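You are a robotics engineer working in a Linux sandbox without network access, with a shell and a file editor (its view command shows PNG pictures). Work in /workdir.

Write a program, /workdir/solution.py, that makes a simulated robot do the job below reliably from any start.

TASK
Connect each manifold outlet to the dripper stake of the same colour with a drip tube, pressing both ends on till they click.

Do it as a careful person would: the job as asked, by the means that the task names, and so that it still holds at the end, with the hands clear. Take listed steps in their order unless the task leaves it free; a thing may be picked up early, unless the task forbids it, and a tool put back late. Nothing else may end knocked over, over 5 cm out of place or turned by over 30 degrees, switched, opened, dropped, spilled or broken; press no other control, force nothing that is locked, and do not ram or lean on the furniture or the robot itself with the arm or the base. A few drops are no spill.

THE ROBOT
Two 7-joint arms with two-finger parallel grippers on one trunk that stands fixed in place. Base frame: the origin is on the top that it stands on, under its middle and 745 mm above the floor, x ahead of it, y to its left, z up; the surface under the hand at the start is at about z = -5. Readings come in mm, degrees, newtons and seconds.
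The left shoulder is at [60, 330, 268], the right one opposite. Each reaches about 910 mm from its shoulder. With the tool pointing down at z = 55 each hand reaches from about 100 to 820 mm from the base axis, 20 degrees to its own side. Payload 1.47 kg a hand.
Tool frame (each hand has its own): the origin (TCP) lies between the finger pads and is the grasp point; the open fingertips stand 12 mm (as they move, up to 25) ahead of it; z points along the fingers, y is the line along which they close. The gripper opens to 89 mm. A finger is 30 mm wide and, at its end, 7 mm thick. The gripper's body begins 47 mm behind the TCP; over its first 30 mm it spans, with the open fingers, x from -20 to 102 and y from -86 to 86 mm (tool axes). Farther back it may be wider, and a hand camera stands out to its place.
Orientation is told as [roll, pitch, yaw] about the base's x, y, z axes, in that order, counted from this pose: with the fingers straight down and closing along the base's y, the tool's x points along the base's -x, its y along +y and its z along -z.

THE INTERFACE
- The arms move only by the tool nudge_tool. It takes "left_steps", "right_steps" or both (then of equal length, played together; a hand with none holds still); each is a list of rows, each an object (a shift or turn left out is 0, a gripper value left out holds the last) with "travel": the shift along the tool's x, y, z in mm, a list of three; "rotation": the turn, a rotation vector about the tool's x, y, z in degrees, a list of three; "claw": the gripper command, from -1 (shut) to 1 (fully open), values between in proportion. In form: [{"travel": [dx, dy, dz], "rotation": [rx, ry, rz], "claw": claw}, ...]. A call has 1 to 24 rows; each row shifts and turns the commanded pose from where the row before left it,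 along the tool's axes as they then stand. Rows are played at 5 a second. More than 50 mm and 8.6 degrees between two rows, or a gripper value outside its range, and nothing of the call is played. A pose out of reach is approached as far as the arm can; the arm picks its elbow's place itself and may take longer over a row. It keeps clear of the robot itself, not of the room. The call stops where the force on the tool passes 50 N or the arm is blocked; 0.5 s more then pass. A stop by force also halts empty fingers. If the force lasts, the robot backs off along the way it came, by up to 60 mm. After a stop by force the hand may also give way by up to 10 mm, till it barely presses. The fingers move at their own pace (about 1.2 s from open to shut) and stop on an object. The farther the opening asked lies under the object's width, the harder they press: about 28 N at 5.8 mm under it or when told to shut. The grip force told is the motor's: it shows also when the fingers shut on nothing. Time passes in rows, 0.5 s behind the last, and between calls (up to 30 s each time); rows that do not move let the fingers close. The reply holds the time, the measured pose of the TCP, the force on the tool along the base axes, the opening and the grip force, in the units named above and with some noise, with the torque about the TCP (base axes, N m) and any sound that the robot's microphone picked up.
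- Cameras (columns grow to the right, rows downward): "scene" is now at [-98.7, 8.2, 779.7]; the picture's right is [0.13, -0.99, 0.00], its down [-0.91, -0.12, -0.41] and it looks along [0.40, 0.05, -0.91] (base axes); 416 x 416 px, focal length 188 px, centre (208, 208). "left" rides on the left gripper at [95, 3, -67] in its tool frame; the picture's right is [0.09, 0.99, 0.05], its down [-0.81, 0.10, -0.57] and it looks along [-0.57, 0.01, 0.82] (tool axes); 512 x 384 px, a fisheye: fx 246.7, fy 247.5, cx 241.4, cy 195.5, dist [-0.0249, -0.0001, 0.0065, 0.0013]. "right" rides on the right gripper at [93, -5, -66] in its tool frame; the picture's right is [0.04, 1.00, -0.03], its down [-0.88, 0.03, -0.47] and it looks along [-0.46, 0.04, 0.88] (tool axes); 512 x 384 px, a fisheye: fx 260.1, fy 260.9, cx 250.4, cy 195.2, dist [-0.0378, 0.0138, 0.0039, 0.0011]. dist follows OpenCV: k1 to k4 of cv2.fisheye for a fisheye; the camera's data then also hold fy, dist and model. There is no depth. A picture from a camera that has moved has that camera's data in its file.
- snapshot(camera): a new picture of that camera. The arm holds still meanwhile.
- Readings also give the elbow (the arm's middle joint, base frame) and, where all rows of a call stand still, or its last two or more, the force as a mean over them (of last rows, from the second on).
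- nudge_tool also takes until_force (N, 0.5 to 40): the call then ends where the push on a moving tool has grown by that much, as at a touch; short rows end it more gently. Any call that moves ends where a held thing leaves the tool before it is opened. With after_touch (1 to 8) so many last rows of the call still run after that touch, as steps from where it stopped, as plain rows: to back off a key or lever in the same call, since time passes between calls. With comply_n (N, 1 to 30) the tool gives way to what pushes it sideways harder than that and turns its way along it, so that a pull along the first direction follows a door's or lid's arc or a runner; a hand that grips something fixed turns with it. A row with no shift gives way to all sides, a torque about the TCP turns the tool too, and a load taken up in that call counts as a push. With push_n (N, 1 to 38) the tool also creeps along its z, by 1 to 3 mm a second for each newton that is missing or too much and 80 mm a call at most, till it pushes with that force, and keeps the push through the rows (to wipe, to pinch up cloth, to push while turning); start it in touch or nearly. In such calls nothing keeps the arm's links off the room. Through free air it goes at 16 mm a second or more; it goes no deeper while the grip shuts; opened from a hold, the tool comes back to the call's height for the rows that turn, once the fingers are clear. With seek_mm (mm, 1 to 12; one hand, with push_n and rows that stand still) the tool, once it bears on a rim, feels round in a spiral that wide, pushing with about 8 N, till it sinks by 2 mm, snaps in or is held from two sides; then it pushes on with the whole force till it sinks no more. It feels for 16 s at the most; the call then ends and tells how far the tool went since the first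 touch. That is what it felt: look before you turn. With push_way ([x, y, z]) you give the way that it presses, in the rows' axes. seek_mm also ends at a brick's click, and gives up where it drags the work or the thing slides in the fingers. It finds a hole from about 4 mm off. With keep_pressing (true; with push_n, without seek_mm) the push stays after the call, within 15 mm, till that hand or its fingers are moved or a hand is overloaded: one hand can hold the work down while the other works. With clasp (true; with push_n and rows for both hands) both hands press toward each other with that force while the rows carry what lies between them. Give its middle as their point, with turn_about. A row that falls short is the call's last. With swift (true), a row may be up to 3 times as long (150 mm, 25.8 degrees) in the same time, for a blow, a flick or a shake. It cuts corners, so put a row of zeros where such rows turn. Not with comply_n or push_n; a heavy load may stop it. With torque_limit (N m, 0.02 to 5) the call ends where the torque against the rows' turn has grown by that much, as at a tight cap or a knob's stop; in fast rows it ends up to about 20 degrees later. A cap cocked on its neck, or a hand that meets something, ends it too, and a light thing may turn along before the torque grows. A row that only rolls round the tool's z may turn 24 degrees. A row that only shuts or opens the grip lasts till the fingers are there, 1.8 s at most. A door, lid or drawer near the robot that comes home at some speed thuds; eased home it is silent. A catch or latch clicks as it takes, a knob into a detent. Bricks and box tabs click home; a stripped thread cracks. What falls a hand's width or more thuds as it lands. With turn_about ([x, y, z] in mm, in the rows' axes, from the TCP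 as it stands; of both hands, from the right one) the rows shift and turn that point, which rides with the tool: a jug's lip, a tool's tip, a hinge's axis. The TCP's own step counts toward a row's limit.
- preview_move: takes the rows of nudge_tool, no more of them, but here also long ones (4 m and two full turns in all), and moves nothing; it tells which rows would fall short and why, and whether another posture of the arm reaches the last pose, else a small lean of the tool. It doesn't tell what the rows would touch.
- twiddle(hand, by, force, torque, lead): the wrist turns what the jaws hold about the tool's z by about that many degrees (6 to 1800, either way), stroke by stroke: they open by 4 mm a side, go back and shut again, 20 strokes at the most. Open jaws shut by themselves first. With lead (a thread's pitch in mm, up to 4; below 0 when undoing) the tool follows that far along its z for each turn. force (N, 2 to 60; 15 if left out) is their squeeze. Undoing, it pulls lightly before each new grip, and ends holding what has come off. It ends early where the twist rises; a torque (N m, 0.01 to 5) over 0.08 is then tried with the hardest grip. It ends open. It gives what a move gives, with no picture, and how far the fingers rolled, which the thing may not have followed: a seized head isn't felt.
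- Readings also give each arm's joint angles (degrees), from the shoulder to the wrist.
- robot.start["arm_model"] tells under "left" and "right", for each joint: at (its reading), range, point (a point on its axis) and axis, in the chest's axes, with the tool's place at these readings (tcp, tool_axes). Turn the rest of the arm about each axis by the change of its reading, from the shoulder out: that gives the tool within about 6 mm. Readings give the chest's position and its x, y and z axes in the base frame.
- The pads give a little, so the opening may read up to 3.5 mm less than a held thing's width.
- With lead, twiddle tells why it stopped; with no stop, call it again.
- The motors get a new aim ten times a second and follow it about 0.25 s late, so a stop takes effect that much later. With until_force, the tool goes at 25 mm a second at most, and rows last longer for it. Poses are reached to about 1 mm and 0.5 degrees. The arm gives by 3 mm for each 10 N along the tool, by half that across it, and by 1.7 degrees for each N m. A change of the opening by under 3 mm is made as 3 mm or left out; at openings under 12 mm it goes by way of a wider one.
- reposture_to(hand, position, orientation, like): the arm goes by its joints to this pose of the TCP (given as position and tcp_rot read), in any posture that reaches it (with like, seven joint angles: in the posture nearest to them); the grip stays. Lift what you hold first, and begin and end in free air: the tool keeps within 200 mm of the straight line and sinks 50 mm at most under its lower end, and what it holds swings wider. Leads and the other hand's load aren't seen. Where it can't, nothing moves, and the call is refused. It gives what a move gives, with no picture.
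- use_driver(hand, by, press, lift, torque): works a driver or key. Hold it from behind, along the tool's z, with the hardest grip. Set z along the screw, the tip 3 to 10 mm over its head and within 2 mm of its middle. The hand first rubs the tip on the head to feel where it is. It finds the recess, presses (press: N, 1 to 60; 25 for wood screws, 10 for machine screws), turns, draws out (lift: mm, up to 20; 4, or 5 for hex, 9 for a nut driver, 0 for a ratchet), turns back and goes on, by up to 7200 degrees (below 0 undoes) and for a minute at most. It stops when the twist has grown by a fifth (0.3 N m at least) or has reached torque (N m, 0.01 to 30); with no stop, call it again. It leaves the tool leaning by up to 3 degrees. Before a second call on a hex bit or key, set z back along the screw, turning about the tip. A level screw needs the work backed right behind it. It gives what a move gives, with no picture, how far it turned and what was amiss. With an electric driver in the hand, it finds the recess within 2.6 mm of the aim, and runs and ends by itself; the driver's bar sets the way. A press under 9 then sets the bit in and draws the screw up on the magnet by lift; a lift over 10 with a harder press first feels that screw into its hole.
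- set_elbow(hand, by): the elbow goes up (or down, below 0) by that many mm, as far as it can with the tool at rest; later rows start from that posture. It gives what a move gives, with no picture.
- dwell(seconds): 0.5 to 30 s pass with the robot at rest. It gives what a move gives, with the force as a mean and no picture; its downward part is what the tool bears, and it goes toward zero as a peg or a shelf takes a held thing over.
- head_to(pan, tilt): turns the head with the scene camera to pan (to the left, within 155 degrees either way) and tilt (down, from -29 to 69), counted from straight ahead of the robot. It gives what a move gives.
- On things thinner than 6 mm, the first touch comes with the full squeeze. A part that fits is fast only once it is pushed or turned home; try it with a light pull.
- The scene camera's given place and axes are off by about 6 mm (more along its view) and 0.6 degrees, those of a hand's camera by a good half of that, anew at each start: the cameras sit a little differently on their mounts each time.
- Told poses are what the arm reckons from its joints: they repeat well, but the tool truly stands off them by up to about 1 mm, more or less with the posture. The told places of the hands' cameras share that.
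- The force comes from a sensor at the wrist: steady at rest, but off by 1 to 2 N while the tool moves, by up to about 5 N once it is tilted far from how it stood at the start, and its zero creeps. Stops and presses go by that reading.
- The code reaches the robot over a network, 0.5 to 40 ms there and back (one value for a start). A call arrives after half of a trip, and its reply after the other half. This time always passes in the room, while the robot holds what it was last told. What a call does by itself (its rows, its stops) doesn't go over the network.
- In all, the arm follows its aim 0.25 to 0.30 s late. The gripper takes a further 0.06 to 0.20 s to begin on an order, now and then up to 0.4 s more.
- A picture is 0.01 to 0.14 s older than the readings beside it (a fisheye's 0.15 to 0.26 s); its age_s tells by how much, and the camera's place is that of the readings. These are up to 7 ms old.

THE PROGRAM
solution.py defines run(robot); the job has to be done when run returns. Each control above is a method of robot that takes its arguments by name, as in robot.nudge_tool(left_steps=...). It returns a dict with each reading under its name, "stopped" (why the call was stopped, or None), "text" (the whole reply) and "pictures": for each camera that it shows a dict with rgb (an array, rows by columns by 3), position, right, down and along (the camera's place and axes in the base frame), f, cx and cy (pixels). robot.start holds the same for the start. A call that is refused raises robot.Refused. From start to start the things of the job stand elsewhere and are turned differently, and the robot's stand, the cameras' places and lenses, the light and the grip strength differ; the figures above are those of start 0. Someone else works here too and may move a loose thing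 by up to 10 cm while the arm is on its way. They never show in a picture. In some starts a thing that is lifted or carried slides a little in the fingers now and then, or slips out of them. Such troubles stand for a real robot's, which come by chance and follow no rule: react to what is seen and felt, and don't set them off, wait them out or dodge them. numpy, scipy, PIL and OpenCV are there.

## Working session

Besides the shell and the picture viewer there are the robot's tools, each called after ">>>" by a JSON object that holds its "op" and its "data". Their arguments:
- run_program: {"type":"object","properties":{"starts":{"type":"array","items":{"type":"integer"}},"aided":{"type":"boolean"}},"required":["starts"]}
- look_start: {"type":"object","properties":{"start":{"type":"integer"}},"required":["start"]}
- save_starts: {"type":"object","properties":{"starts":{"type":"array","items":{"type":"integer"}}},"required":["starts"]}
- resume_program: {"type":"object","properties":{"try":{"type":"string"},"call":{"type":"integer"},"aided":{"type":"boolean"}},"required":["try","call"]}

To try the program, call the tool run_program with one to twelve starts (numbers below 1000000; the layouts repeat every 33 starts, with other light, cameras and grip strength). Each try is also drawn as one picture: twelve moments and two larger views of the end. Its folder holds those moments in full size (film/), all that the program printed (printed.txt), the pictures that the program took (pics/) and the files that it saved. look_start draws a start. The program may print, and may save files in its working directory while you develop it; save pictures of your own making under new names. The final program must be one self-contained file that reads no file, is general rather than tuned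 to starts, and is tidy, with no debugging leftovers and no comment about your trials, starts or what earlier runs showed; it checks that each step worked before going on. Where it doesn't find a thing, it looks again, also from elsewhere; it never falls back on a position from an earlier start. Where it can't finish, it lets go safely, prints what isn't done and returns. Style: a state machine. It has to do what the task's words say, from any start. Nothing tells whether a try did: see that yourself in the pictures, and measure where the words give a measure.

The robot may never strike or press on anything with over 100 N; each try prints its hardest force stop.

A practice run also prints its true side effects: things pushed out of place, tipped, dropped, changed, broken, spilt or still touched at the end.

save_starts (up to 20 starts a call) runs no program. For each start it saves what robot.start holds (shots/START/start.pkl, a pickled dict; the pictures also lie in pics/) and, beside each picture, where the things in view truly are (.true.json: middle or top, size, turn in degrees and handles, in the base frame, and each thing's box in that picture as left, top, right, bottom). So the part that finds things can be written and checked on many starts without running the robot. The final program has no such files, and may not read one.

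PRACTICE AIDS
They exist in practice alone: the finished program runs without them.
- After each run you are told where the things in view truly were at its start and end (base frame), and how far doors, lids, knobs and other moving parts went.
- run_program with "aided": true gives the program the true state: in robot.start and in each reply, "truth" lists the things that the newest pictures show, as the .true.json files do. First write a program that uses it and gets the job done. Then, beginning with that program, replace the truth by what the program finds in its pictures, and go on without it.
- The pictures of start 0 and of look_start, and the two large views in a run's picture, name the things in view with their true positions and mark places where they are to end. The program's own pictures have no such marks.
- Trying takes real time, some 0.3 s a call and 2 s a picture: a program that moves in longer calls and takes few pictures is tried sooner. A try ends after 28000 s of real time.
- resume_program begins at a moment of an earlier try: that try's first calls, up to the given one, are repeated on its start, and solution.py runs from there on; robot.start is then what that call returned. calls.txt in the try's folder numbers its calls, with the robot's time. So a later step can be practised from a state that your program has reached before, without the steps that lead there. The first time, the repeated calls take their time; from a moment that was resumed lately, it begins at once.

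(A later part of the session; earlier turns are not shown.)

```bash
cd /workdir && cat src/f_job.py
```

```text
# ---------------------------------------------------------------- the state machine

SETBACKS_PER_TUBE = 24
MISSES_PER_PICK = 3
STOPS_IN_A_ROW = 5
OUTLOOKS = np.array([(0, 0, 0), (-110, -40, 0), (170, -150, 0), (-40, 130, 0), (-60, -190, 20)])


class Job:
    """Each state is a method that does one step, checks it and returns the next state."""

    def __init__(self, robot):
        self.arms = Arms(robot)
        self.bench = None
        self.partners = None        # for each stake, its outlet
        self.stances = None         # for each stake, the ways to stand at it and at its outlet
        self.stance = None          # the one in use
        self.joined = set()
        self.pick = None
        self.tried = []             # earlier picks, which are not repeated while there are others
        self.hanging = None         # where the tube's free connector is expected
        self.misses = 0             # setbacks since a hand last took a connector
        self.missed = None          # how the tube was held, and how its connector hung, when that was not taken
        self.grips = {}             # by hand: the held connector in the tool's frame
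        self.mountable = set()      # hands whose grip is fit for mounting
        self.snapped = set()        # hands whose end of the tube is on its port
        self.protrusion = {}        # by hand, as measured before mounting
        self.tare = {}              # by hand: the load on the tool before it touches
        self.setbacks = 0

    def run(self):
        state = self.survey
        while state:
            note(self, state.__name__)  # dbg
            try:
                state = state()
            except (Trouble, self.arms.robot.Refused) as trouble:
                print(f"{state.__name__}: {trouble}")
                self.setbacks += 1
                state = {self.give_up: self.set_down, self.set_down: self.finish}.get(state, self.recover)

    # ---- moves and checks that several states share

    def park_pose(self, hand):
        side = SIDE[hand]
        y = side * max(side * self.bench.origin[1] + 350.0, 150.0)
        return tool_pose([390.0, y, self.bench.z + CLEAR_HEIGHT], 0.0, -10.0)

    def elsewhere(self):
        """A shift that gives a new viewpoint after each setback."""
        return 25.0 * min(self.setbacks, 1) * toward(130.0 * self.setbacks)

    def raised(self, pose, height=CLEAR_HEIGHT):
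        return pose._replace(p=at_height(pose.p, max(pose.p[2], self.bench.z + height)))

    def step_aside(self, hand):
        """Brings a hand out from under the other one, if that is where it stands."""
        arms, now = self.arms, self.arms.pose(hand)
        for by, way in product(range(0, 180, 30), (SIDE[hand] * self.bench.u, toward(now.yaw))):
            aside = shifted(now, by * way)
            if arms.stay_apart({hand: [aside, self.raised(aside)]}):
                if by:
                    print('# aside', hand, by * way)  # dbg
                    arms.touch(hand, aside, step=5.0)
                return

    def rise(self, hand):
        """Lifts a hand clear of the tubes; where it catches on one, it backs away and tries again."""
        arms = self.arms
        self.step_aside(hand)
        for _ in range(3):
            now = arms.pose(hand)
            if now.p[2] > self.bench.z + 245.0 or not arms.touch(hand, self.raised(now, 255.0), step=5.0):
                break
            print('# caught', hand, now.p, arms.pose(hand).p)  # dbg
            arms.move(hand, now, shifted(now, 40.0 * toward(now.yaw)), step=10.0, must_arrive=False)
        arms.move(hand, self.raised(arms.pose(hand)), must_arrive=False)
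        now = arms.pose(hand)
        if now.p[2] < self.bench.z + 280.0:
            arms.move(hand, self.raised(tool_pose(now.p + [50.0, 0.0, 0.0], now.yaw)), must_arrive=False)

    def park(self, *hands):
        arms = self.arms
        for hand in sorted(hands, key=lambda hand: arms.pose(hand).p[0]):
            arms.move(hand, self.raised(arms.pose(hand)), must_arrive=False)
            if not arms.reposture(hand, self.park_pose(hand)):
                print('reposture refused', hand)  # dbg
                arms.move(hand, self.park_pose(hand), must_arrive=False)
                arms.reposture(hand, self.park_pose(hand))

    def back_out(self, hand):
        """A hand lets go of what it holds, backs out from under the tubes and rises."""
        arms = self.arms
        arms.set_jaws(hand, np.clip(arms.opening(hand), 32.0, 89.0))
        self.forget_grip(hand)
        now = arms.pose(hand)
        back = at_height(-now.R[:, 2], max(-now.R[2, 2], 0.7))
        way = [shifted(now, 45.0 * back)]
        for by, straighter in product((160.0, 120.0, 80.0), (0.0, 0.4, 0.8)):
            far = shifted(now, by * back)
            far = between(far, tool_pose(far.p, far.yaw), straighter)
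            if arms.reaches({hand: way + [far]}):
                way.append(far)
                break
        print('back', hand, round(norm(way[-1].p - now.p)), round(angle_between(way[-1].R[:, 2], -UP)))  # dbg
        if now.p[2] < self.bench.z + 290.0:
            if arms.stops[hand] != 2:           # where backing out was stopped too, the way is straight up
                arms.move(hand, *way, step=20.0, must_arrive=False)
            self.rise(hand)

    def withdraw(self, *hands):
        """The farther hand backs out first; after a setback it is the other way round."""
        for hand in sorted(hands, key=lambda hand: self.arms.pose(hand).p[0], reverse=self.setbacks % 2 == 0):
            self.back_out(hand)
        self.park(*hands)

    def grip_at_port(self, hand):
        """A hand goes to its port and shuts; tells whether it holds a connector there."""
        arms = self.arms
        pose = mount_pose(self.stance.ends[hand])
        near = backed_off(pose, 60.0)
        arms.move(hand, self.raised(tool_pose(near.p + 60.0 * self.bench.v, pose.yaw)), self.raised(near, 265.0), near,
                  step=30.0, opening=32.0)
        arms.move_exactly(hand, pose)
        self.tare[hand], self.protrusion[hand] = arms.load(hand), 0.0
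        arms.set_jaws(hand, 0.0)
        return arms.holds(hand, MOUNT_GRIP)

    def forget_grip(self, hand):
        self.grips.pop(hand, None)
        self.mountable.discard(hand)

    def check_grips(self):
        for hand, grip in self.grips.items():
            if not self.arms.holds(hand, grip):
                raise Trouble(f"the {hand} hand has lost its connector")

    def go_on_with_one_hand(self):
        self.check_grips()
        return self.hold_out if self.misses < MISSES_PER_PICK else self.lay_down

    def reachable_paths(self, stance, poses):
        """Mounting paths from these poses that both arms can follow, with room to press; or None."""
        for head_start, swerve in product((0.0, 0.5, 1.0), (0.0, 55.0)):
            paths = mounting_paths(self.bench, stance, poses, head_start, swerve)
            if self.arms.reaches({hand: path[:3] + [shifted(path[-1], -30.0 * UP), backed_off(path[-1], 30.0)]
                                  for hand, path in paths.items()}, opening=2.0 * BODY_RADIUS):
                if swerve and self.grips: print('# swerve')  # dbg
                return paths
        return None

    def mouth_yaw(self, hand, grip, stance):
        """Where a held connector points while the other end changes hands.

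        For the last change it points to the robot, as at its outlet, so that the tube is not twisted.
        """
        if hand == stance.stake_hand or grip is not MOUNT_GRIP:
            return self.bench.yaw + SIDE[hand] * 90.0
        _, hanging = next(holding_poses(self.bench, hand, grip, 0.0))
        ahead = heading(hanging - SHOULDER[hand])
        return np.clip(self.bench.yaw + 180.0 * np.sign(stance.ends[hand].yaw), ahead - 165.0, ahead + 165.0)

    def mouth_height(self, hand):
        centre = in_base(self.arms.pose(hand), MOUNT_GRIP.centre)
        return centre[2] - BODY_HALF - self.protrusion[hand] - self.stance.ends[hand].top[2]

    # ---- states: getting to know the bench

    def survey(self):
        arms = self.arms
        for hand in sorted(HANDS, key=lambda hand: -abs(arms.pose(hand).p[1])):
            arms.reposture(hand, tool_pose([340.0, 260.0 * SIDE[hand], 330.0], 0.0))
        for x, y in product((300.0, 400.0), (150.0, 330.0)):
            place = np.array([x, y, 330.0]) + np.abs(self.elsewhere())
            arms.move_together({hand: [tool_pose(place * [1, SIDE[hand], 1], 0.0)] for hand in HANDS}, opening=89.0)
            for hand in HANDS:
                tops = find_ports(arms.look(hand))
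                if tops is not None:
                    self.bench = Bench(tops)
                    return self.measure_ports
        raise Trouble("the outlets and stakes are not to be seen")

    def measure_ports(self):
        arms, views, colours = self.arms, {}, {}
        self.park(*HANDS)
        for hand in HANDS:
            side, elsewhere = SIDE[hand], self.elsewhere()
            arms.move(hand, tool_pose(self.bench.point(0.0, -20.0, 290.0) + elsewhere, self.bench.yaw))
            views[hand] = [arms.look(hand)]
            tops = find_ports(views[hand][0])
            if tops is None:
                raise Trouble("the outlets and stakes are not where they seemed")
            bench = self.bench = Bench(tops)
            colours[hand] = [collar_colour(views[hand][0], top) for top in tops]
            for u, v, height, yaw, lean in ((110, -60, 200, 75, 35), (0, 0, 215, 0, 30),
                                            (10, -60, 180, -90, -30), (0, -100, 200, -160, 30)):
                pose = tool_pose(bench.point(side * u, v, height) + elsewhere, bench.yaw + side * yaw, lean)
                if arms.reaches({hand: [pose]}):
                    arms.move(hand, pose, must_arrive=False)
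                    views[hand].append(arms.look(hand))
            self.park(hand)
        tops, scatter = adjust_ports(views, tops, colours)
        self.partners, mismatch = pair_by_colour(colours)
        print('ports', [len(v) for v in views.values()], round(scatter, 2), round(mismatch, 3), self.partners, Bench(tops).origin, round(Bench(tops).yaw))  # dbg
        if scatter > 0.8 or mismatch > 0.12 or norm(unevenness(tops)).max() > 3.0:
            for mounting in arms.mounting.values():
                mounting[:] = 0.0
            raise Trouble("the collars do not fit the pictures")
        self.bench = Bench(tops)
        self.stances = [possible_stances(self.bench, self.partners, stake) for stake in range(PAIRS)]
        return self.find_tube

    # ---- states: fetching a tube

    def next_stance(self, connectors):
        """The first stance of the best plan that the arms can carry out."""
        leftward = sum(np.sign(self.bench.local(connector.centre)[0]) for connector in connectors)
        while True:
            plan = best_order(self.stances, self.joined, "left" if leftward >= 0 else "right")
            stance = next((stance for stance in plan if not stance.previewed), None)
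            if stance is None:
                print('plan', *(f'{s.stake}{s.stake_hand[0]}{s.ends[s.stake_hand].yaw - self.bench.yaw:+.0f}{s.ends[OTHER[s.stake_hand]].yaw - self.bench.yaw:+.0f}/{s.cost:.0f}+{s.clashes[[*self.joined, *(t.stake for t in plan[:i])]].sum():.0f}' for i, s in enumerate(plan)))  # dbg
                return plan[0]
            taker, holder = stance.stake_hand, OTHER[stance.stake_hand]
            pose, hanging = list(holding_poses(self.bench, holder, MOUNT_GRIP,
                                               self.mouth_yaw(holder, MOUNT_GRIP, stance)))[-1]
            poses = {holder: pose, taker: tool_pose(hanging, self.bench.yaw + SIDE[taker] * 90.0, LEAN)}
            stance.previewed = True
            if not self.reachable_paths(stance, poses):
                print('  no', stance.stake, taker[0], *(round(e.yaw - self.bench.yaw) for e in stance.ends.values()), [why(l[2]['text']) for l in self.arms.robot.log[-3:]])  # dbg
                stance.cost += 1000.0

    def choose_pick(self, picks):
        """Settles on the first of these picks that is in reach; tells whether there is one."""
        for pick in picks[:100]:
            pose = pick_pose(self.bench, pick.target, pick.yaw, pick.lean)
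            if self.arms.reaches({pick.hand: [self.raised(pose, 240.0), shifted(pose, -8.0 * UP)]}):
                self.pick = pick
                return True
        return False

    def find_tube(self):
        """Looks for the loose tubes, from elsewhere if need be, and chooses one."""
        arms, bench = self.arms, self.bench
        connectors, stretches = [], []
        outlooks = np.roll(OUTLOOKS, -(self.setbacks // 5), axis=0)
        for outlook, good_enough in zip(outlooks, (15.0, 0.0, -15.0, -30.0, -np.inf)):
            for hand in HANDS:
                pose = shifted(self.park_pose(hand), outlook * [1, SIDE[hand], 1] + self.elsewhere())
                if outlook.any() and arms.reaches({hand: [pose]}):
                    arms.move(hand, pose)
                view = arms.look(hand)
                for connector in lying_connectors(view, bench, view.p, 440.0, lenient=self.setbacks % 3 == 2):
                    if is_new(connector, connectors, 14.0):
                        connectors.append(connector)
                    behind = lying_stretches(view, bench, connector.centre - 70.0 * connector.mouth, 50.0)
                    stretches += [stretch for stretch in behind if is_new(stretch, stretches, 9.0)]
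            if outlook.any():
                self.park(*HANDS)
            self.stance = self.next_stance(connectors)
            print('seen', len(connectors), len(stretches))  # dbg
            targets = connectors + narrow_gaps(connectors) + stretches
            picks = possible_picks(bench, targets, self.stance.stake_hand, self.tried)
            if self.choose_pick([pick for pick in picks if pick.merit > good_enough]):
                return self.approach
        raise Trouble("no loose tube is to be had")

    def approach(self):
        """The hand goes over the chosen tube, and chooses its grip anew by what it sees from there."""
        arms, bench, planned = self.arms, self.bench, self.pick
        hand, pose = planned.hand, pick_pose(bench, planned.target, planned.yaw, planned.lean)
        self.tried.append(planned)
        arms.move(hand, self.raised(pose, 240.0), shifted(pose, 90.0 * UP), opening=60.0)
        view = arms.look(hand)
        palette = Palette(view, bench)
        connectors = lying_connectors(view, bench, pose.p, 150.0, lenient=True)
        targets = connectors + narrow_gaps(connectors) + lying_stretches(view, bench, pose.p, 130.0)
        picks = [pick for pick in possible_picks(bench, targets, hand, self.tried[:-1])
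                 if pick.hand == hand and norm(pick.target.centre - planned.target.centre) < 130.0
                 and not any(map(palette.connector_at, finger_spots(pick)))]
< truncated lines 281-385 >
...ctor([earlier, view], self.hanging), [earlier, view]) for earlier in views]
            views.append(view)
            if any(connector.score > 0.22 for connector, _ in sightings):
                break
        connector, views = max(sightings, key=lambda sighting: sighting[0].score)
        print('hang', holder[0], 'M' * (holder in self.mountable) + 'SO'[holder != self.stance.stake_hand], bench.local(connector.centre) - bench.local(self.hanging), 100 * bench.axes @ connector.mouth, [round(s[0].score, 2) for s in sightings], check(self, connector))  # dbg
        self.missed = (arms.pose(holder), connector) if connector.score > 0.15 else None
        if connector.score < 0.09:
            raise Trouble("the hanging connector is not to be seen")
        for righted, swing in product((0.0, 0.5), (0.0, -20.0, 20.0, -40.0, 40.0, 60.0)):
            yaw = outward + SIDE[hand] * swing
            pose = taking_pose(connector, yaw, righted)
            near = backed_off(pose, 40.0)
            way_in = [shifted(near, 55.0 * toward(yaw) + 40.0 * UP), near]
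            if keeps_clear(bench, pose) and arms.reaches({hand: way_in + [backed_off(pose, -5.0)]}, opening=64.0):
                break
            print('  no take', round(yaw), keeps_clear(bench, pose) and why(arms.robot.log[-1][2]['text']))  # dbg
        else:
            raise Trouble("the hanging connector is out of reach")
        arms.move(hand, *way_in, step=25.0, opening=64.0)
        connector = fit_connector(views + [arms.look(hand)], connector, 2.0)
        print('    refit', round(connector.score, 2), check(self, connector))  # dbg
        if connector.score < 0.05:
            raise Trouble("the hanging connector is not where it was seen")
        arms.move_exactly(hand, taking_pose(connector, yaw, righted))
        arms.set_jaws(hand, 0.0)
        self.grips[hand] = MOUNT_GRIP
        arms.look(holder); arms.look(hand); print('     held', arms.opening(hand), check_grip(self, hand))  # dbg
        self.check_grips()
        self.misses, self.missed = 0, None
        self.mountable = self.mountable | {hand} if hand == self.stance.stake_hand else {hand}
        if holder in self.mountable:
            return self.bring
        kinked = self.setbacks > MISSES_PER_PICK or 35.0 < connector.centre[2] - self.hanging[2] < 80.0
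        return self.straighten if kinked and self.grips[holder] is not MOUNT_GRIP else self.let_go

    def straighten(self):
        """Draws a kink out of the tube with a light pull between the hands."""
        arms = self.arms
        hand, = self.mountable
        outward = self.bench.yaw + SIDE[hand] * 90.0
        held = in_base(arms.pose(OTHER[hand]), self.grips[OTHER[hand]].centre)
        way = unit(toward(outward) - 0.45 * UP)
        slack, taut = (carrying_pose(hand, MOUNT_GRIP, held + length * way, outward, 10.0) for length in (260.0, 350.0))
        arms.move(hand, slack, step=25.0)
        arms.touch(hand, taut, step=4.0)
        print('# straightened', round(norm(in_base(arms.pose(hand), MOUNT_GRIP.centre) - held)))  # dbg
        arms.move(hand, slack, step=25.0)
        self.check_grips()
        return self.let_go

    def let_go(self):
        """The hand whose grip is not fit for mounting lets its end of the tube hang."""
        arms = self.arms
        holder, = self.mountable
        hand = OTHER[holder]
        away = SIDE[holder] * self.bench.u
        arms.move(holder, self.raised(shifted(arms.pose(holder), 40.0 * away), 220.0), must_arrive=False)
        arms.set_jaws(hand, 60.0)
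        self.forget_grip(hand)
        arms.move(hand, shifted(backed_off(arms.pose(hand), 25.0), -70.0 * away), must_arrive=False)
        return self.go_on_with_one_hand()

    # ---- states: mounting

    def bring(self):
        """Both hands take their connectors to just over the ports."""
        arms, planned = self.arms, self.stance
        poses = {hand: arms.pose(hand) for hand in HANDS}
        alike = [stance for stance in self.stances[planned.stake] if stance.stake_hand == planned.stake_hand
                 and all(abs(stance.ends[hand].yaw - planned.ends[hand].yaw) < 65.0 for hand in HANDS)]
        alike.sort(key=lambda stance: stance.cost + stance.clashes[list(self.joined)].sum())
        for stance in alike:
            paths = self.reachable_paths(stance, poses)
            if paths:
                self.stance = stance
                break
            print('  no bring', *(round(e.yaw - self.bench.yaw) for e in stance.ends.values()), [why(l[2]['text']) for l in self.arms.robot.log[-3:]])  # dbg
        else:
            planned.cost += 1000.0
            self.misses = MISSES_PER_PICK
            raise Trouble("the ports are out of reach")
        arms.move_together({hand: path[:-1] for hand, path in paths.items()}, step=30.0)
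        arms.move_together({hand: path[-1:] for hand, path in paths.items()}, step=10.0)
        self.check_grips()
        return self.seat

    def fitting_hand(self):
        """The outlet's end is fitted first."""
        hand = self.stance.stake_hand
        return hand if self.snapped else OTHER[hand]

    def seat(self):
        """A connector is set down lightly at one spot after another, till it sinks onto its barb."""
        arms, hand = self.arms, self.fitting_hand()
        self.mountable.discard(hand)            # if this fails, the grip is not to be trusted
        self.protrusion[hand] = protrusion(arms.look(hand))
        if abs(self.protrusion[hand]) > 3.0:    # a grey thing behind it may mislead: look against another background
            now = arms.pose(hand)
            arms.move(hand, shifted(now, 30.0 * UP), step=15.0, must_arrive=False)
            self.protrusion[hand] = min(self.protrusion[hand], protrusion(arms.look(hand)), key=abs)
        print('over', hand, round(self.stance.ends[hand].yaw - self.bench.yaw), self.protrusion[hand], check_grip(self, hand))  # dbg
        if not -5.5 < self.protrusion[hand] < 10.5:
            raise Trouble("the connector has slid in the jaws")
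        above = mount_pose(self.stance.ends[hand], BARB + 6.0 + self.protrusion[hand])
        arms.move(hand, self.raised(above, arms.pose(hand).p[2] - self.bench.z), above, step=15.0)
        arms.sounds["click"] = 0
        rim = BARB
        for spot in probing_spots(above.yaw):
            start = shifted(above, spot)
            arms.move_exactly(hand, start)
            self.tare[hand] = arms.load(hand)
            arms.touch(hand, shifted(start, -(BARB + 6.0) * UP))
            h0, t0 = self.mouth_height(hand), arms.readings['time']  # dbg
            rim = max(rim, self.mouth_height(hand))
            self.push(hand, 11.0, 5)
            self.check_grips()
            now = arms.pose(hand)
            print('seat', hand, round(norm(spot)), round(h0, 1), round(self.mouth_height(hand), 1), np.array([toward(now.yaw), now.R[:, 1]]) @ (now.p - above.p), round(arms.readings['time'] - t0), arms.readings.get('heard') or '', *TRACE); TRACE.clear()  # dbg
            if arms.sounds["click"] or rim - 9.5 < self.mouth_height(hand) < min(rim - 2.6, BARB):
                return self.press
            arms.move(hand, now._replace(p=at_height(now.p, above.p[2] + 4.0)), step=5.0, must_arrive=False)
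        raise Trouble("the connector did not find its barb")

    def push(self, hand, newtons, steps):
        """Brings the push on a connector to that force; a sound or a loose connector ends it early."""
        arms, start, sounds = self.arms, self.mouth_height(hand), self.arms.sounds.copy()
        for _ in range(steps):
            force = arms.push(hand, newtons, self.tare[hand], self.stance.ends[hand].top + 8.0 * UP)
            TRACE.append(f'{force[2]:.0f}/{self.mouth_height(hand):.1f}/{angle_between(arms.pose(hand).R[:, 2], -UP) - LEAN:.0f}')  # dbg
            settled = norm(force - newtons * UP) < 2.0 if newtons > 10.0 else force[2] < newtons + 1.5
            if settled or arms.sounds != sounds or not min(start, -3.5) <= self.mouth_height(hand) < start + 3.0:
                break

    def press(self):
        """Presses the connector till it clicks, tries it with a light pull and presses it right home."""
        hand, sounds = self.fitting_hand(), self.arms.sounds
        for newtons, steps in ((37.0, 18), (5.0, 10), (39.0, 18), (5.0, 10), (43.0, 18)):
            if not sounds["click"] and self.mouth_height(hand) > -3.5:
                self.push(hand, newtons, steps)
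        home = self.mouth_height(hand)
        TRACE.append('snap' * sounds['click'])  # dbg
        self.push(hand, -3.0, 14)
        if not sounds["click"] or self.mouth_height(hand) > home + 2.5:
            print('press', hand, *TRACE); TRACE.clear()  # dbg
            raise Trouble("the connector did not click on")
        self.snapped.add(hand)
        self.push(hand, 28.0, 5)
        self.push(hand, 4.0, 10)
        print('press', hand, *TRACE); TRACE.clear()  # dbg
        if len(self.snapped) == 2:
            return self.release
        if self.stance.crowded:
            self.back_out(hand)
        return self.seat

    def release(self):
        self.withdraw(*HANDS)
        return self.inspect

    def inspect(self):
        """Looks whether both ends have stayed on; where it is in doubt, a hand feels for the connector."""
        palettes = [Palette(self.arms.look(hand), self.bench) for hand in HANDS]
        for hand, end in self.stance.ends.items():
            if not any(palette.connector_at(end.top + np.outer((14, 19, 24, 29), UP)) for palette in palettes):
                print('# doubt', hand)  # dbg
                if not self.grip_at_port(hand):
                    self.snapped.discard(hand)
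                    raise Trouble("a connector has come off again")
                self.withdraw(hand)
        self.joined.add(self.stance.stake)
        self.snapped, self.setbacks = set(), 0
        print('joined', self.stance.stake, dict(self.arms.sounds))  # dbg
        return self.find_tube if len(self.joined) < PAIRS else self.finish

    # ---- states: after a setback

    def recover(self):
        """Clears the empty hands away and goes on from what the others still hold."""
        arms = self.arms
        if self.setbacks > SETBACKS_PER_TUBE or sum(arms.stops.values()) > STOPS_IN_A_ROW:
            return self.give_up
        if self.stances is None:
            return self.survey
        if len(self.snapped) == 2:
            return self.release
        arms.rest(1.0)
        empty = [hand for hand in HANDS if hand not in self.grips or not arms.holds(hand, self.grips[hand])]
        if empty:
            self.withdraw(*empty)
        if self.snapped:
            return self.seat if self.mountable - self.snapped else self.pull_off
        self.misses += 1
        return self.take_back if self.grips else self.find_tube

    def pull_off(self):
        """Takes the one fitted end off again, so that the other can be gripped anew."""
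        arms = self.arms
        hand, = self.snapped
        if hand not in self.grips:
            if not self.grip_at_port(hand):
                self.snapped.clear()
                raise Trouble("the fitted connector is gone")
            self.grips[hand] = MOUNT_GRIP
        for pull in range(6, 44, 4):
            self.check_grips()
            self.push(hand, -pull, 2)
            if self.mouth_height(hand) > 5.0:
                print('pull', *TRACE); TRACE.clear()  # dbg
                self.snapped.clear()
                return self.take_back
        raise Trouble("the connector does not come off")

    def take_back(self):
        """Lifts the tube clear and takes it over the strip, where the hands can change their grips."""
        arms, bench = self.arms, self.bench
        height = 280.0 if len(self.grips) == 2 else 400.0
        poses = {hand: self.raised(arms.pose(hand), height) for hand in self.grips}
        middle = np.mean([pose.p for pose in poses.values()], axis=0)
        if bench.local(middle)[1] < 60.0:
            u = bench.ahead + 110.0 * sum(SIDE[hand] for hand in poses)
            way = at_height(bench.point(u, 140.0, 0.0) - middle, 0.0)
            for by in (0.0 * way, way):
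                arms.move_together({hand: [shifted(pose, by)] for hand, pose in poses.items()},
                                   step=25.0, must_arrive=False)
        if len(self.grips) == 1:
            return self.go_on_with_one_hand()
        self.check_grips()
        self.stance.cost += 20.0
        if len(self.mountable) == 2 and self.misses < MISSES_PER_PICK:
            return self.bring
        if len(self.mountable) != 1:
            self.mountable = {self.stance.stake_hand}
        return self.let_go

    def lay_down(self):
        """Lays the tube out on the bare strip with its ends apart, to be picked up afresh."""
        arms, bench = self.arms, self.bench
        (hand, grip), = self.grips.items()
        self.park(OTHER[hand])
        if self.misses > MISSES_PER_PICK:
            self.park(hand)
        paths = list(laying_paths(bench, hand, grip))
        path = next((path for path in paths if arms.reaches({hand: path})), paths[self.setbacks % len(paths)])
        for pose in path[:-1]:
            arms.move(hand, pose, step=25.0, must_arrive=pose is path[-2])
        arms.touch(hand, path[-1])
        arms.set_jaws(hand, 45.0)
        self.forget_grip(hand)
        print('# laid', hand, grip.radius, round(steepness(grip)), bench.local(path[-1].p), round(angle_between(path[-1].R[:, 2], -UP)))  # dbg
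        arms.move(hand, shifted(arms.pose(hand), 40.0 * SIDE[hand] * bench.u + 25.0 * UP), must_arrive=False)
        laid = grip._replace(centre=in_base(path[-1], grip.centre))
        self.tried.append(self.pick._replace(target=laid))      # the other end is next
        self.setbacks += 1
        return self.recover

    def give_up(self):
        """Lays down a tube that is only held, and takes the hands away."""
        self.misses = MISSES_PER_PICK
        state = self.take_back
        while self.grips and not self.snapped:
            state = state()
        if self.bench:
            self.withdraw(*HANDS)
        return self.finish

    def set_down(self):
        """The last resort: each hand lowers what it holds right where it is, before it lets go."""
        for hand in set(self.grips) - self.snapped:
            now = self.arms.pose(hand)
            self.arms.touch(hand, now._replace(p=at_height(now.p, self.bench.z + FINGERTIP)), step=5.0)
        if self.bench:
            self.withdraw(*HANDS)
        return self.finish

    def finish(self):
        for hand in list(self.grips):
            self.arms.set_jaws(hand, 40.0)
        for stake in sorted(set(range(PAIRS)) - self.joined):
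            print(f"Not done: stake {stake + 1} from the left is not connected to its outlet.")
        if len(self.joined) == PAIRS:
            print("Each outlet is connected to its stake.")


def run(robot):
    Job(robot).run()
```

```bash
cd /workdir && sed -n 278,390p src/f_job.py
```

```text
        picks = [pick for pick in possible_picks(bench, targets, hand, self.tried[:-1])
                 if pick.hand == hand and norm(pick.target.centre - planned.target.centre) < 130.0
                 and not any(map(palette.connector_at, finger_spots(pick)))]
        picks.sort(key=lambda pick: 0.1 * abs(pick.yaw - planned.yaw) - pick.merit
                   + 0.2 * norm(pick.target.centre - planned.target.centre))
        if not self.choose_pick(picks):
            raise Trouble("the tube is not to be had where it was seen")
        self.tried[-1] = self.pick
        print('pick', hand, self.pick.target.centre, self.pick.target.radius, *np.round(self.pick[2:]), 'moved', round(norm(self.pick.target.centre - planned.target.centre)), round(self.pick.yaw - planned.yaw), check(self, self.pick.target))  # dbg
        return self.grasp if self.pick.target.radius else self.part

    def descend(self, opening):
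        """The picking hand feels its way down; returns the height at which it met something."""
        arms = self.arms
        hand, target, yaw, lean, *_ = self.pick
        now, pose = arms.pose(hand), pick_pose(self.bench, target, yaw, lean)
        if turn_needed(now, pose) > 30.0 or norm((now.p - pose.p)[:2]) > 30.0:
            arms.move(hand, self.raised(now, 200.0), self.raised(pose, 200.0))
        arms.move(hand, shifted(pose, 70.0 * UP), shifted(pose, 22.0 * UP), step=25.0, opening=opening)
        arms.touch(hand, shifted(pose, -6.0 * UP), step=1.5)
        return arms.pose(hand).p[2] - pose.p[2]

    def part(self):
        """The shut fingers come down between two connectors and open, which rolls these apart."""
        self.descend(0.0)
        self.arms.set_jaws(self.pick.hand, self.pick.opening)
        print('# parted', self.pick.hand, self.pick.target.centre, self.pick.lean)  # dbg
        self.setbacks += 1
        return self.recover

    def grasp(self):
        arms = self.arms
        hand, target, *_ = self.pick
        if self.descend(self.pick.opening) > 8.0:
            raise Trouble("the fingers met something above the bench")
        arms.move(hand, shifted(arms.pose(hand), 0.3 * target.radius * UP))
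        arms.set_jaws(hand, 0.0)
        if not arms.holds(hand, target):
            raise Trouble("the jaws missed the tube")
        now = arms.pose(hand)
        self.grips = {hand: target._replace(centre=(target.centre - now.p) @ now.R, mouth=target.mouth @ now.R)}
        self.misses, self.missed = 0 if target.radius == BODY_RADIUS else MISSES_PER_PICK, None
        return self.carry

    def carry(self):
        """Lifts the tube and takes it round the end of the planter."""
        arms, bench = self.arms, self.bench
        (hand, grip), = self.grips.items()
        now = arms.pose(hand)
        u, v, _ = bench.local(now.p)
        goal, _ = next(holding_poses(bench, hand, grip, self.mouth_yaw(hand, grip, self.stance)))
        arms.move(hand, shifted(now, 60.0 * UP), self.raised(now, 200.0), step=35.0)
        if v < 150.0 and SIDE[hand] * u < 0.0:
            return self.take_back
        path = []
        for share, corner in [(0.4, min(v, 60.0))] * int(v < 150.0) + [(0.8, 170.0)]:
            place = bench.point(SIDE[hand] * 290.0, corner, CLEAR_HEIGHT + 20.0)
            place[0] = np.clip(place[0], 280.0, 550.0)
            path.append(tool_pose(place, now.yaw + share * (goal.yaw - now.yaw)))
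        arms.move(hand, *path, step=35.0)
        return self.go_on_with_one_hand()

    # ---- states: changing hands

    def hold_out(self):
        """The empty hand waits aside while the other holds the tube so that its far connector hangs free."""
        arms, bench = self.arms, self.bench
        (holder, grip), = self.grips.items()
        taker = OTHER[holder]
        mouth_yaw = self.mouth_yaw(holder, grip, self.stance)
        change = np.sign(mouth_yaw) * (35.0 if abs(mouth_yaw) < 120.0 else 12.0) * (self.setbacks % 3)
        options = [way for yaw in (mouth_yaw - change, mouth_yaw) for way in holding_poses(bench, holder, grip, yaw)]
        del options[:max(2 * self.misses - 1, 0)]       # after a miss the tube is held differently
        outward = bench.yaw + SIDE[taker] * 90.0
        if self.missed and self.misses == 1:
            options[:0] = better_holding_poses(*self.missed, [options[0][1], options[-1][1]], outward)
        for distance in (250.0, 330.0, 410.0):
            waiting = at_height(options[-1][1] + distance * toward(outward), bench.z + CLEAR_HEIGHT)
            path = [tool_pose(waiting, yaw) for yaw in (np.clip(arms.pose(taker).yaw, -140.0, 140.0), outward)]
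            if arms.stay_apart({taker: path}):
                break
        arms.move(taker, *path, must_arrive=False)
        for pose, self.hanging in options:
            turning = at_height(options[-1][1], bench.z + CLEAR_HEIGHT)
            yaws = (arms.pose(holder).yaw, pose.yaw)
            path = [tool_pose(turning, yaw) for yaw in yaws if np.ptp(yaws) > 90.0] + [pose]
            if arms.reaches({holder: path}):
                break
            print('  no hold', holder, pose.p, round(pose.yaw), why(arms.robot.log[-1][2]['text']))  # dbg
        arms.move(holder, *path, step=30.0)
        if self.misses:
            arms.shake(holder)
        self.check_grips()
        return self.take

    def take(self):
        """The empty hand finds the hanging connector and grips it for mounting."""
        arms, bench = self.arms, self.bench
        holder, = self.grips
        hand, views = OTHER[holder], []
        outward = bench.yaw + SIDE[hand] * 90.0
        sightings = []
        for swing, height in ((-12.0, 130.0), (24.0, 130.0), (4.0, 75.0)):
            yaw = outward + SIDE[hand] * swing
            arms.move(hand, tool_pose(self.hanging + 118.0 * toward(yaw) + height * UP, yaw, LEAN),
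                      opening=89.0, must_arrive=False)
            view = arms.look(hand)
            sightings += [(hanging_connector([earlier, view], self.hanging), [earlier, view]) for earlier in views]
            views.append(view)
            if any(connector.score > 0.22 for connector, _ in sightings):
                break
        connector, views = max(sightings, key=lambda sighting: sighting[0].score)
        print('hang', holder[0], 'M' * (holder in self.mountable) + 'SO'[holder != self.stance.stake_hand], bench.local(connector.centre) - bench.local(self.hanging), 100 * bench.axes @ connector.mouth, [round(s[0].score, 2) for s in sightings], check(self, connector))  # dbg
```

```bash
cd /workdir && cat src/d_arms.py src/a_geometry.py
```

```text
# ---------------------------------------------------------------- the arms

GIVE = np.array([0.6, 0.6, 0.3])        # mm that an arm yields per newton, along the tool's axes
HAND_GAP = 14.0                         # that the hands leave between them


class Trouble(Exception):
    """A step did not work."""


def claw(opening):
    return opening / 44.5 - 1.0


def hand_balls(poses, opening):
    """Balls that fill a gripper with its camera and wrist: their middles in each pose, and their radii."""
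    jaw = [(opening / 2 + 3, 10, 16), (opening / 2 + 16, -25, 23), (24, -72, 36)]
    balls = np.array([(0, side * y, z, radius) for side in (-1, 1) for y, z, radius in jaw]
                     + [(x, 0, -70, 26) for x in (60, 98)] + [(0, 0, z, 51) for z in range(-110, -250, -45)])
    return np.array([in_base(pose, balls[:, :3]) for pose in poses]), balls[:, 3]


def room_between(balls, other_balls):
    (middles, radii), (other_middles, other_radii) = balls, other_balls
    return (norm(middles[:, :, None] - other_middles[:, None]) - radii[:, None] - other_radii).min(axis=(1, 2))


class Arms:
    """Moves the hands to poses in the base frame and keeps the latest readings."""

    def __init__(self, robot):
        self.robot = robot
        self.readings = robot.start
        self.sounds = Counter()
        self.stops = Counter()          # by hand: how many of its latest moves were stopped in a row
        self.mounting = {hand: np.zeros(6) for hand in HANDS}
        self.winding = {hand: SIDE[hand] * robot.start[hand + "_joint angles"][6] for hand in HANDS}

    def take_in(self, reply):
        self.readings = reply
        heard = str(reply.get("heard")).replace("snap", "click")
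        self.sounds.update(sound for sound in ("click", "pop") if sound in heard)

    def pose(self, hand):
        p = np.array(self.readings[hand + "_position"], float)
        R = Rotation.from_euler("xyz", self.readings[hand + "_tcp_rot"], degrees=True).as_matrix()
        R = R @ tool_axes(180.0)
        return Pose(p, R, yaw_and_swing(R, self.winding[hand])[0])

    def load(self, hand):
        """The force (N) and the torque (N mm) on the tool."""
        return np.array([self.readings[hand + "_ft_force"], self.readings[hand + "_torque"]]) * [[1.0], [1e3]]

    def opening(self, hand):
        return self.readings[hand + "_opening"]

    def holds(self, hand, grip):
        return abs(self.opening(hand) - 2.0 * grip.radius) < 3.4 and self.readings[hand + "_gripper_force"] > 10.0

    def play(self, rows, **options):
        half_way = {hand: self.pose(hand).yaw - sum(row.get("rotation", UP * 0)[2] for row in hand_rows) / 2
                    for hand, hand_rows in rows.items()}
        self.take_in(self.robot.nudge_tool(**{hand + "_steps": rows[hand] for hand in rows}, **options))
        self.winding.update(half_way)
        return self.readings

    def poses_along(self, paths, step, turn_step=8.4):
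        """Poses a step apart that lead each hand from where it is along its path, the hands keeping pace."""
        poses = {hand: [self.pose(hand)] for hand in paths}
        for goals in zip(*paths.values()):
            legs = [(poses[hand][-1], goal) for hand, goal in zip(paths, goals)]
            count = 1 + int(max(max(norm(b.p - a.p) / step, turn_needed(a, b) / turn_step) for a, b in legs))
            for hand, (a, b) in zip(paths, legs):
                poses[hand] += [between(a, b, (i + 1) / count) for i in range(count)]
        return poses

    def too_near(self, poses, opening=None):
        """In which of these poses the hands would come too near; a hand with none stays as it is."""
        room = room_between(*(hand_balls(poses.get(hand, [self.pose(hand)]),
                                         opening if opening and hand in poses else self.opening(hand))
                              for hand in HANDS))
        return room < min(HAND_GAP, room[0] - 2.0)

    def stay_apart(self, paths, opening=None):
        return not self.too_near(self.poses_along(paths, 15.0), opening).any()

    def rows_along(self, paths, step, opening=None):
        """Rows that follow the paths as far as the hands stay apart."""
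        poses = self.poses_along(paths, step)
        end = np.argmax(np.append(self.too_near(poses, opening), True))
        if end < len(list(poses.values())[0]): print('# guard', self.robot.note['state'], *paths, end, len(list(poses.values())[0]))  # dbg
        return {hand: rows_through(poses[hand][:end]) or [{"travel": [0.0, 0.0, 0.0]}] for hand in paths}

    def reaches(self, paths, opening=None):
        if not self.stay_apart(paths, opening):
            return False
        poses = self.poses_along(paths, 200.0, 45.0)
        reply = self.robot.preview_move(**{hand + "_steps": rows_through(poses[hand])[:24] for hand in paths})
        return "every row is in reach" in reply["text"]

    def move_together(self, paths, step=45.0, opening=None, must_arrive=True):
        rows = self.rows_along(paths, step, opening)
        if opening is not None:
            for hand_rows in rows.values():
                hand_rows[0]["claw"] = claw(opening)
        for i in range(0, max(map(len, rows.values())), 24):
            reply = self.play({hand: hand_rows[i:i + 24] for hand, hand_rows in rows.items()})
            for hand in paths:
                self.stops[hand] = self.stops[hand] + 1 if reply["stopped"] else 0
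            if reply["stopped"]:
                raise Trouble(reply["stopped"])
            if "out of reach" in reply["text"]:
                break
        for hand, path in paths.items():
            if must_arrive and not self.is_at(hand, path[-1]):
                raise Trouble(f"the {hand} hand fell short of {np.round(path[-1].p)}")

    def is_at(self, hand, pose):
        now = self.pose(hand)
        return norm(now.p - pose.p) < 8.0 and norm(turn_vector(now.R.T @ pose.R)) < 5.0

    def move(self, hand, *path, **options):
        self.move_together({hand: list(path)}, **options)

    def move_exactly(self, hand, goal):
        before = self.load(hand)[0]
        for _ in range(3):
            self.move(hand, goal, step=12.0)
            if norm(self.pose(hand).p - goal.p) < 0.7:
                break
            if norm(self.load(hand)[0]) > norm(before) + 6.0:
                raise Trouble(f"the {hand} hand has met something")

    def touch(self, hand, goal, step=2.0):
        """Moves gently towards a pose; tells whether the hand met something on the way."""
        rows = self.rows_along({hand: [goal]}, step)[hand]
        return any(self.play({hand: rows[i:i + 24]}, until_force=4.0)["stopped"] for i in range(0, len(rows), 24))

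    def shake(self, hand):
        """Frees the ends of a tube that have crossed."""
        self.play({hand: [{"travel": [0.0, y, 0.0]} for y in (40.0, -80.0, 80.0, -80.0, 40.0)]}, swift=True)

    def push(self, hand, newtons, tare, pivot):
        """A small step towards pushing straight down with that force, giving way to any other load."""
        now = self.pose(hand)
        force, torque = self.load(hand) - tare
        missing = 0.75 * (force - newtons * UP)
        missing[2] = np.clip(missing[2], -7.0, 4.0)
        moment = (torque - np.cross(pivot - now.p, force)) @ now.R[:, 1]
        tilt = np.sign(moment) * np.clip((abs(moment) - 30.0 - abs(force[2])) / 45.0, 0.0, 2.5)
        lever = (pivot - now.p) @ now.R
        travel = GIVE * (missing @ now.R) + lever - turn([0.0, tilt, 0.0]) @ lever
        self.play({hand: [{"travel": travel.tolist(), "rotation": [0.0, float(tilt), 0.0]}]})
        return (self.load(hand) - tare)[0]

    def set_jaws(self, hand, opening):
        self.play({hand: [{"claw": claw(opening)}]})

    def rest(self, seconds):
        self.take_in(self.robot.dwell(seconds=seconds))

    def reposture(self, hand, goal):
        """Goes by the joints to a pose, with the elbow up and the wrist unwound; False if it can't."""
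        swing = -SIDE[hand] * heading(goal.p - SHOULDER[hand])
        like = [swing, -20.0, 0.0, 120.0, 0.0, 80.0, SIDE[hand] * goal.yaw + swing]
        angles = Rotation.from_matrix(goal.R @ tool_axes(180.0).T).as_euler("xyz", degrees=True)
        try:
            self.take_in(self.robot.reposture_to(hand=hand, position=goal.p.tolist(),
                                                 orientation=angles.tolist(), like=like))
        except self.robot.Refused:
            return False
        self.winding[hand] = goal.yaw
        if self.readings["stopped"]:
            raise Trouble(self.readings["stopped"])
        return True

    def look(self, hand):
        self.rest(0.5)                  # a picture is older than the pose that comes with it
        picture = self.robot.snapshot(camera=hand)["pictures"][hand]
        return View(picture, self.mounting[hand], self.pose(hand), self.opening(hand))


"""Connects each manifold outlet to the dripper stake of its colour with a drip tube.

One hand lifts a tube so that its far connector hangs mouth down, and the other hand takes
that connector. The first hand lets go and takes the end that now hangs. Both connectors are
set on their barbs and pressed till they snap. Lengths are in mm, angles in degrees.
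"""
from collections import Counter, namedtuple
from dataclasses import dataclass
from functools import cache
from itertools import combinations, product

import cv2
import numpy as np
from scipy import ndimage
from scipy.optimize import least_squares, linear_sum_assignment
from scipy.spatial.transform import Rotation

HANDS = ("left", "right")
SIDE = {"left": 1, "right": -1}
OTHER = {"left": "right", "right": "left"}
SHOULDER = {hand: np.array([60.0, 330.0 * SIDE[hand], 268.0]) for hand in HANDS}
FEET = np.array([(60.0, 330.0, 60.0), (60.0, -330.0, 60.0), (0.0, 0.0, 52.0)])     # x, y, radius
UP = np.array([0.0, 0.0, 1.0])
FINGERTIP = 24.0                        # ahead of the TCP, with the jaws nearly shut


# ---------------------------------------------------------------- geometry

# yaw is the heading of the hand camera's side, counted on past 180 as the wrist is wound.
Pose = namedtuple("Pose", "p R yaw")


def norm(v):
    return np.linalg.norm(v, axis=-1)


def unit(v):
    v = np.asarray(v, float)
    return v / np.maximum(norm(v), 1e-9)[..., None]


def wrap(angle):
    return (angle + 180.0) % 360.0 - 180.0


def toward(angle):
    t = np.radians(angle)
    return np.stack([np.cos(t), np.sin(t), 0.0 * t], axis=-1)


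def heading(v):
    return float(np.degrees(np.arctan2(v[1], v[0])))


def angle_between(a, b):
    return float(np.degrees(np.arccos(np.clip(unit(a) @ unit(b), -1.0, 1.0))))


def turn(vector):
    return Rotation.from_rotvec(vector, degrees=True).as_matrix()


def turn_vector(R):
    return Rotation.from_matrix(R).as_rotvec(degrees=True)


def at_height(p, z):
    return np.array([p[0], p[1], z])


def tool_axes(yaw, lean=0.0, way=-UP):
    """Axes of a tool that points along `way`, then leans its wrist to the camera's side."""
    z = unit(way)
    x = unit(toward(yaw) - z * (z @ toward(yaw)))
    return np.column_stack([x, np.cross(z, x), z]) @ turn([0.0, -lean, 0.0])


def tool_pose(place, yaw, lean=0.0, way=-UP, point=(0.0, 0.0, 0.0)):
    """The pose that brings `point` of the tool to `place`."""
    R = tool_axes(yaw, lean, way)
    return Pose(np.asarray(place, float) - R @ point, R, yaw)


def in_base(pose, points):
    return pose.p + points @ pose.R.T


def shifted(pose, by):
    return pose._replace(p=pose.p + by)


def yaw_and_swing(R, near):
    """Splits an orientation into a yaw close to `near` and the tilt that remains."""
    axis = unit(np.cross(R[:, 2], -UP))
    upright = turn(axis * angle_between(R[:, 2], -UP)) @ R
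    return near + wrap(heading(upright[:, 0]) - near), turn_vector(upright.T @ R)


def between(a, b, t):
    """The pose a share t of the way from a to b; the yaw goes the way that the wrist allows."""
    (yaw_a, swing_a), (yaw_b, swing_b) = yaw_and_swing(a.R, a.yaw), yaw_and_swing(b.R, b.yaw)
    yaw = yaw_a + t * (yaw_b - yaw_a)
    R = tool_axes(yaw) @ turn(swing_a + t * (swing_b - swing_a))
    return Pose(a.p + t * (b.p - a.p), R, yaw)


def turn_needed(a, b):
    (yaw_a, swing_a), (yaw_b, swing_b) = yaw_and_swing(a.R, a.yaw), yaw_and_swing(b.R, b.yaw)
    return abs(yaw_b - yaw_a) + norm(swing_b - swing_a)


def rows_through(poses):
    return [{"travel": (a.R.T @ (b.p - a.p)).tolist(), "rotation": turn_vector(a.R.T @ b.R).tolist()}
            for a, b in zip(poses, poses[1:])]
```

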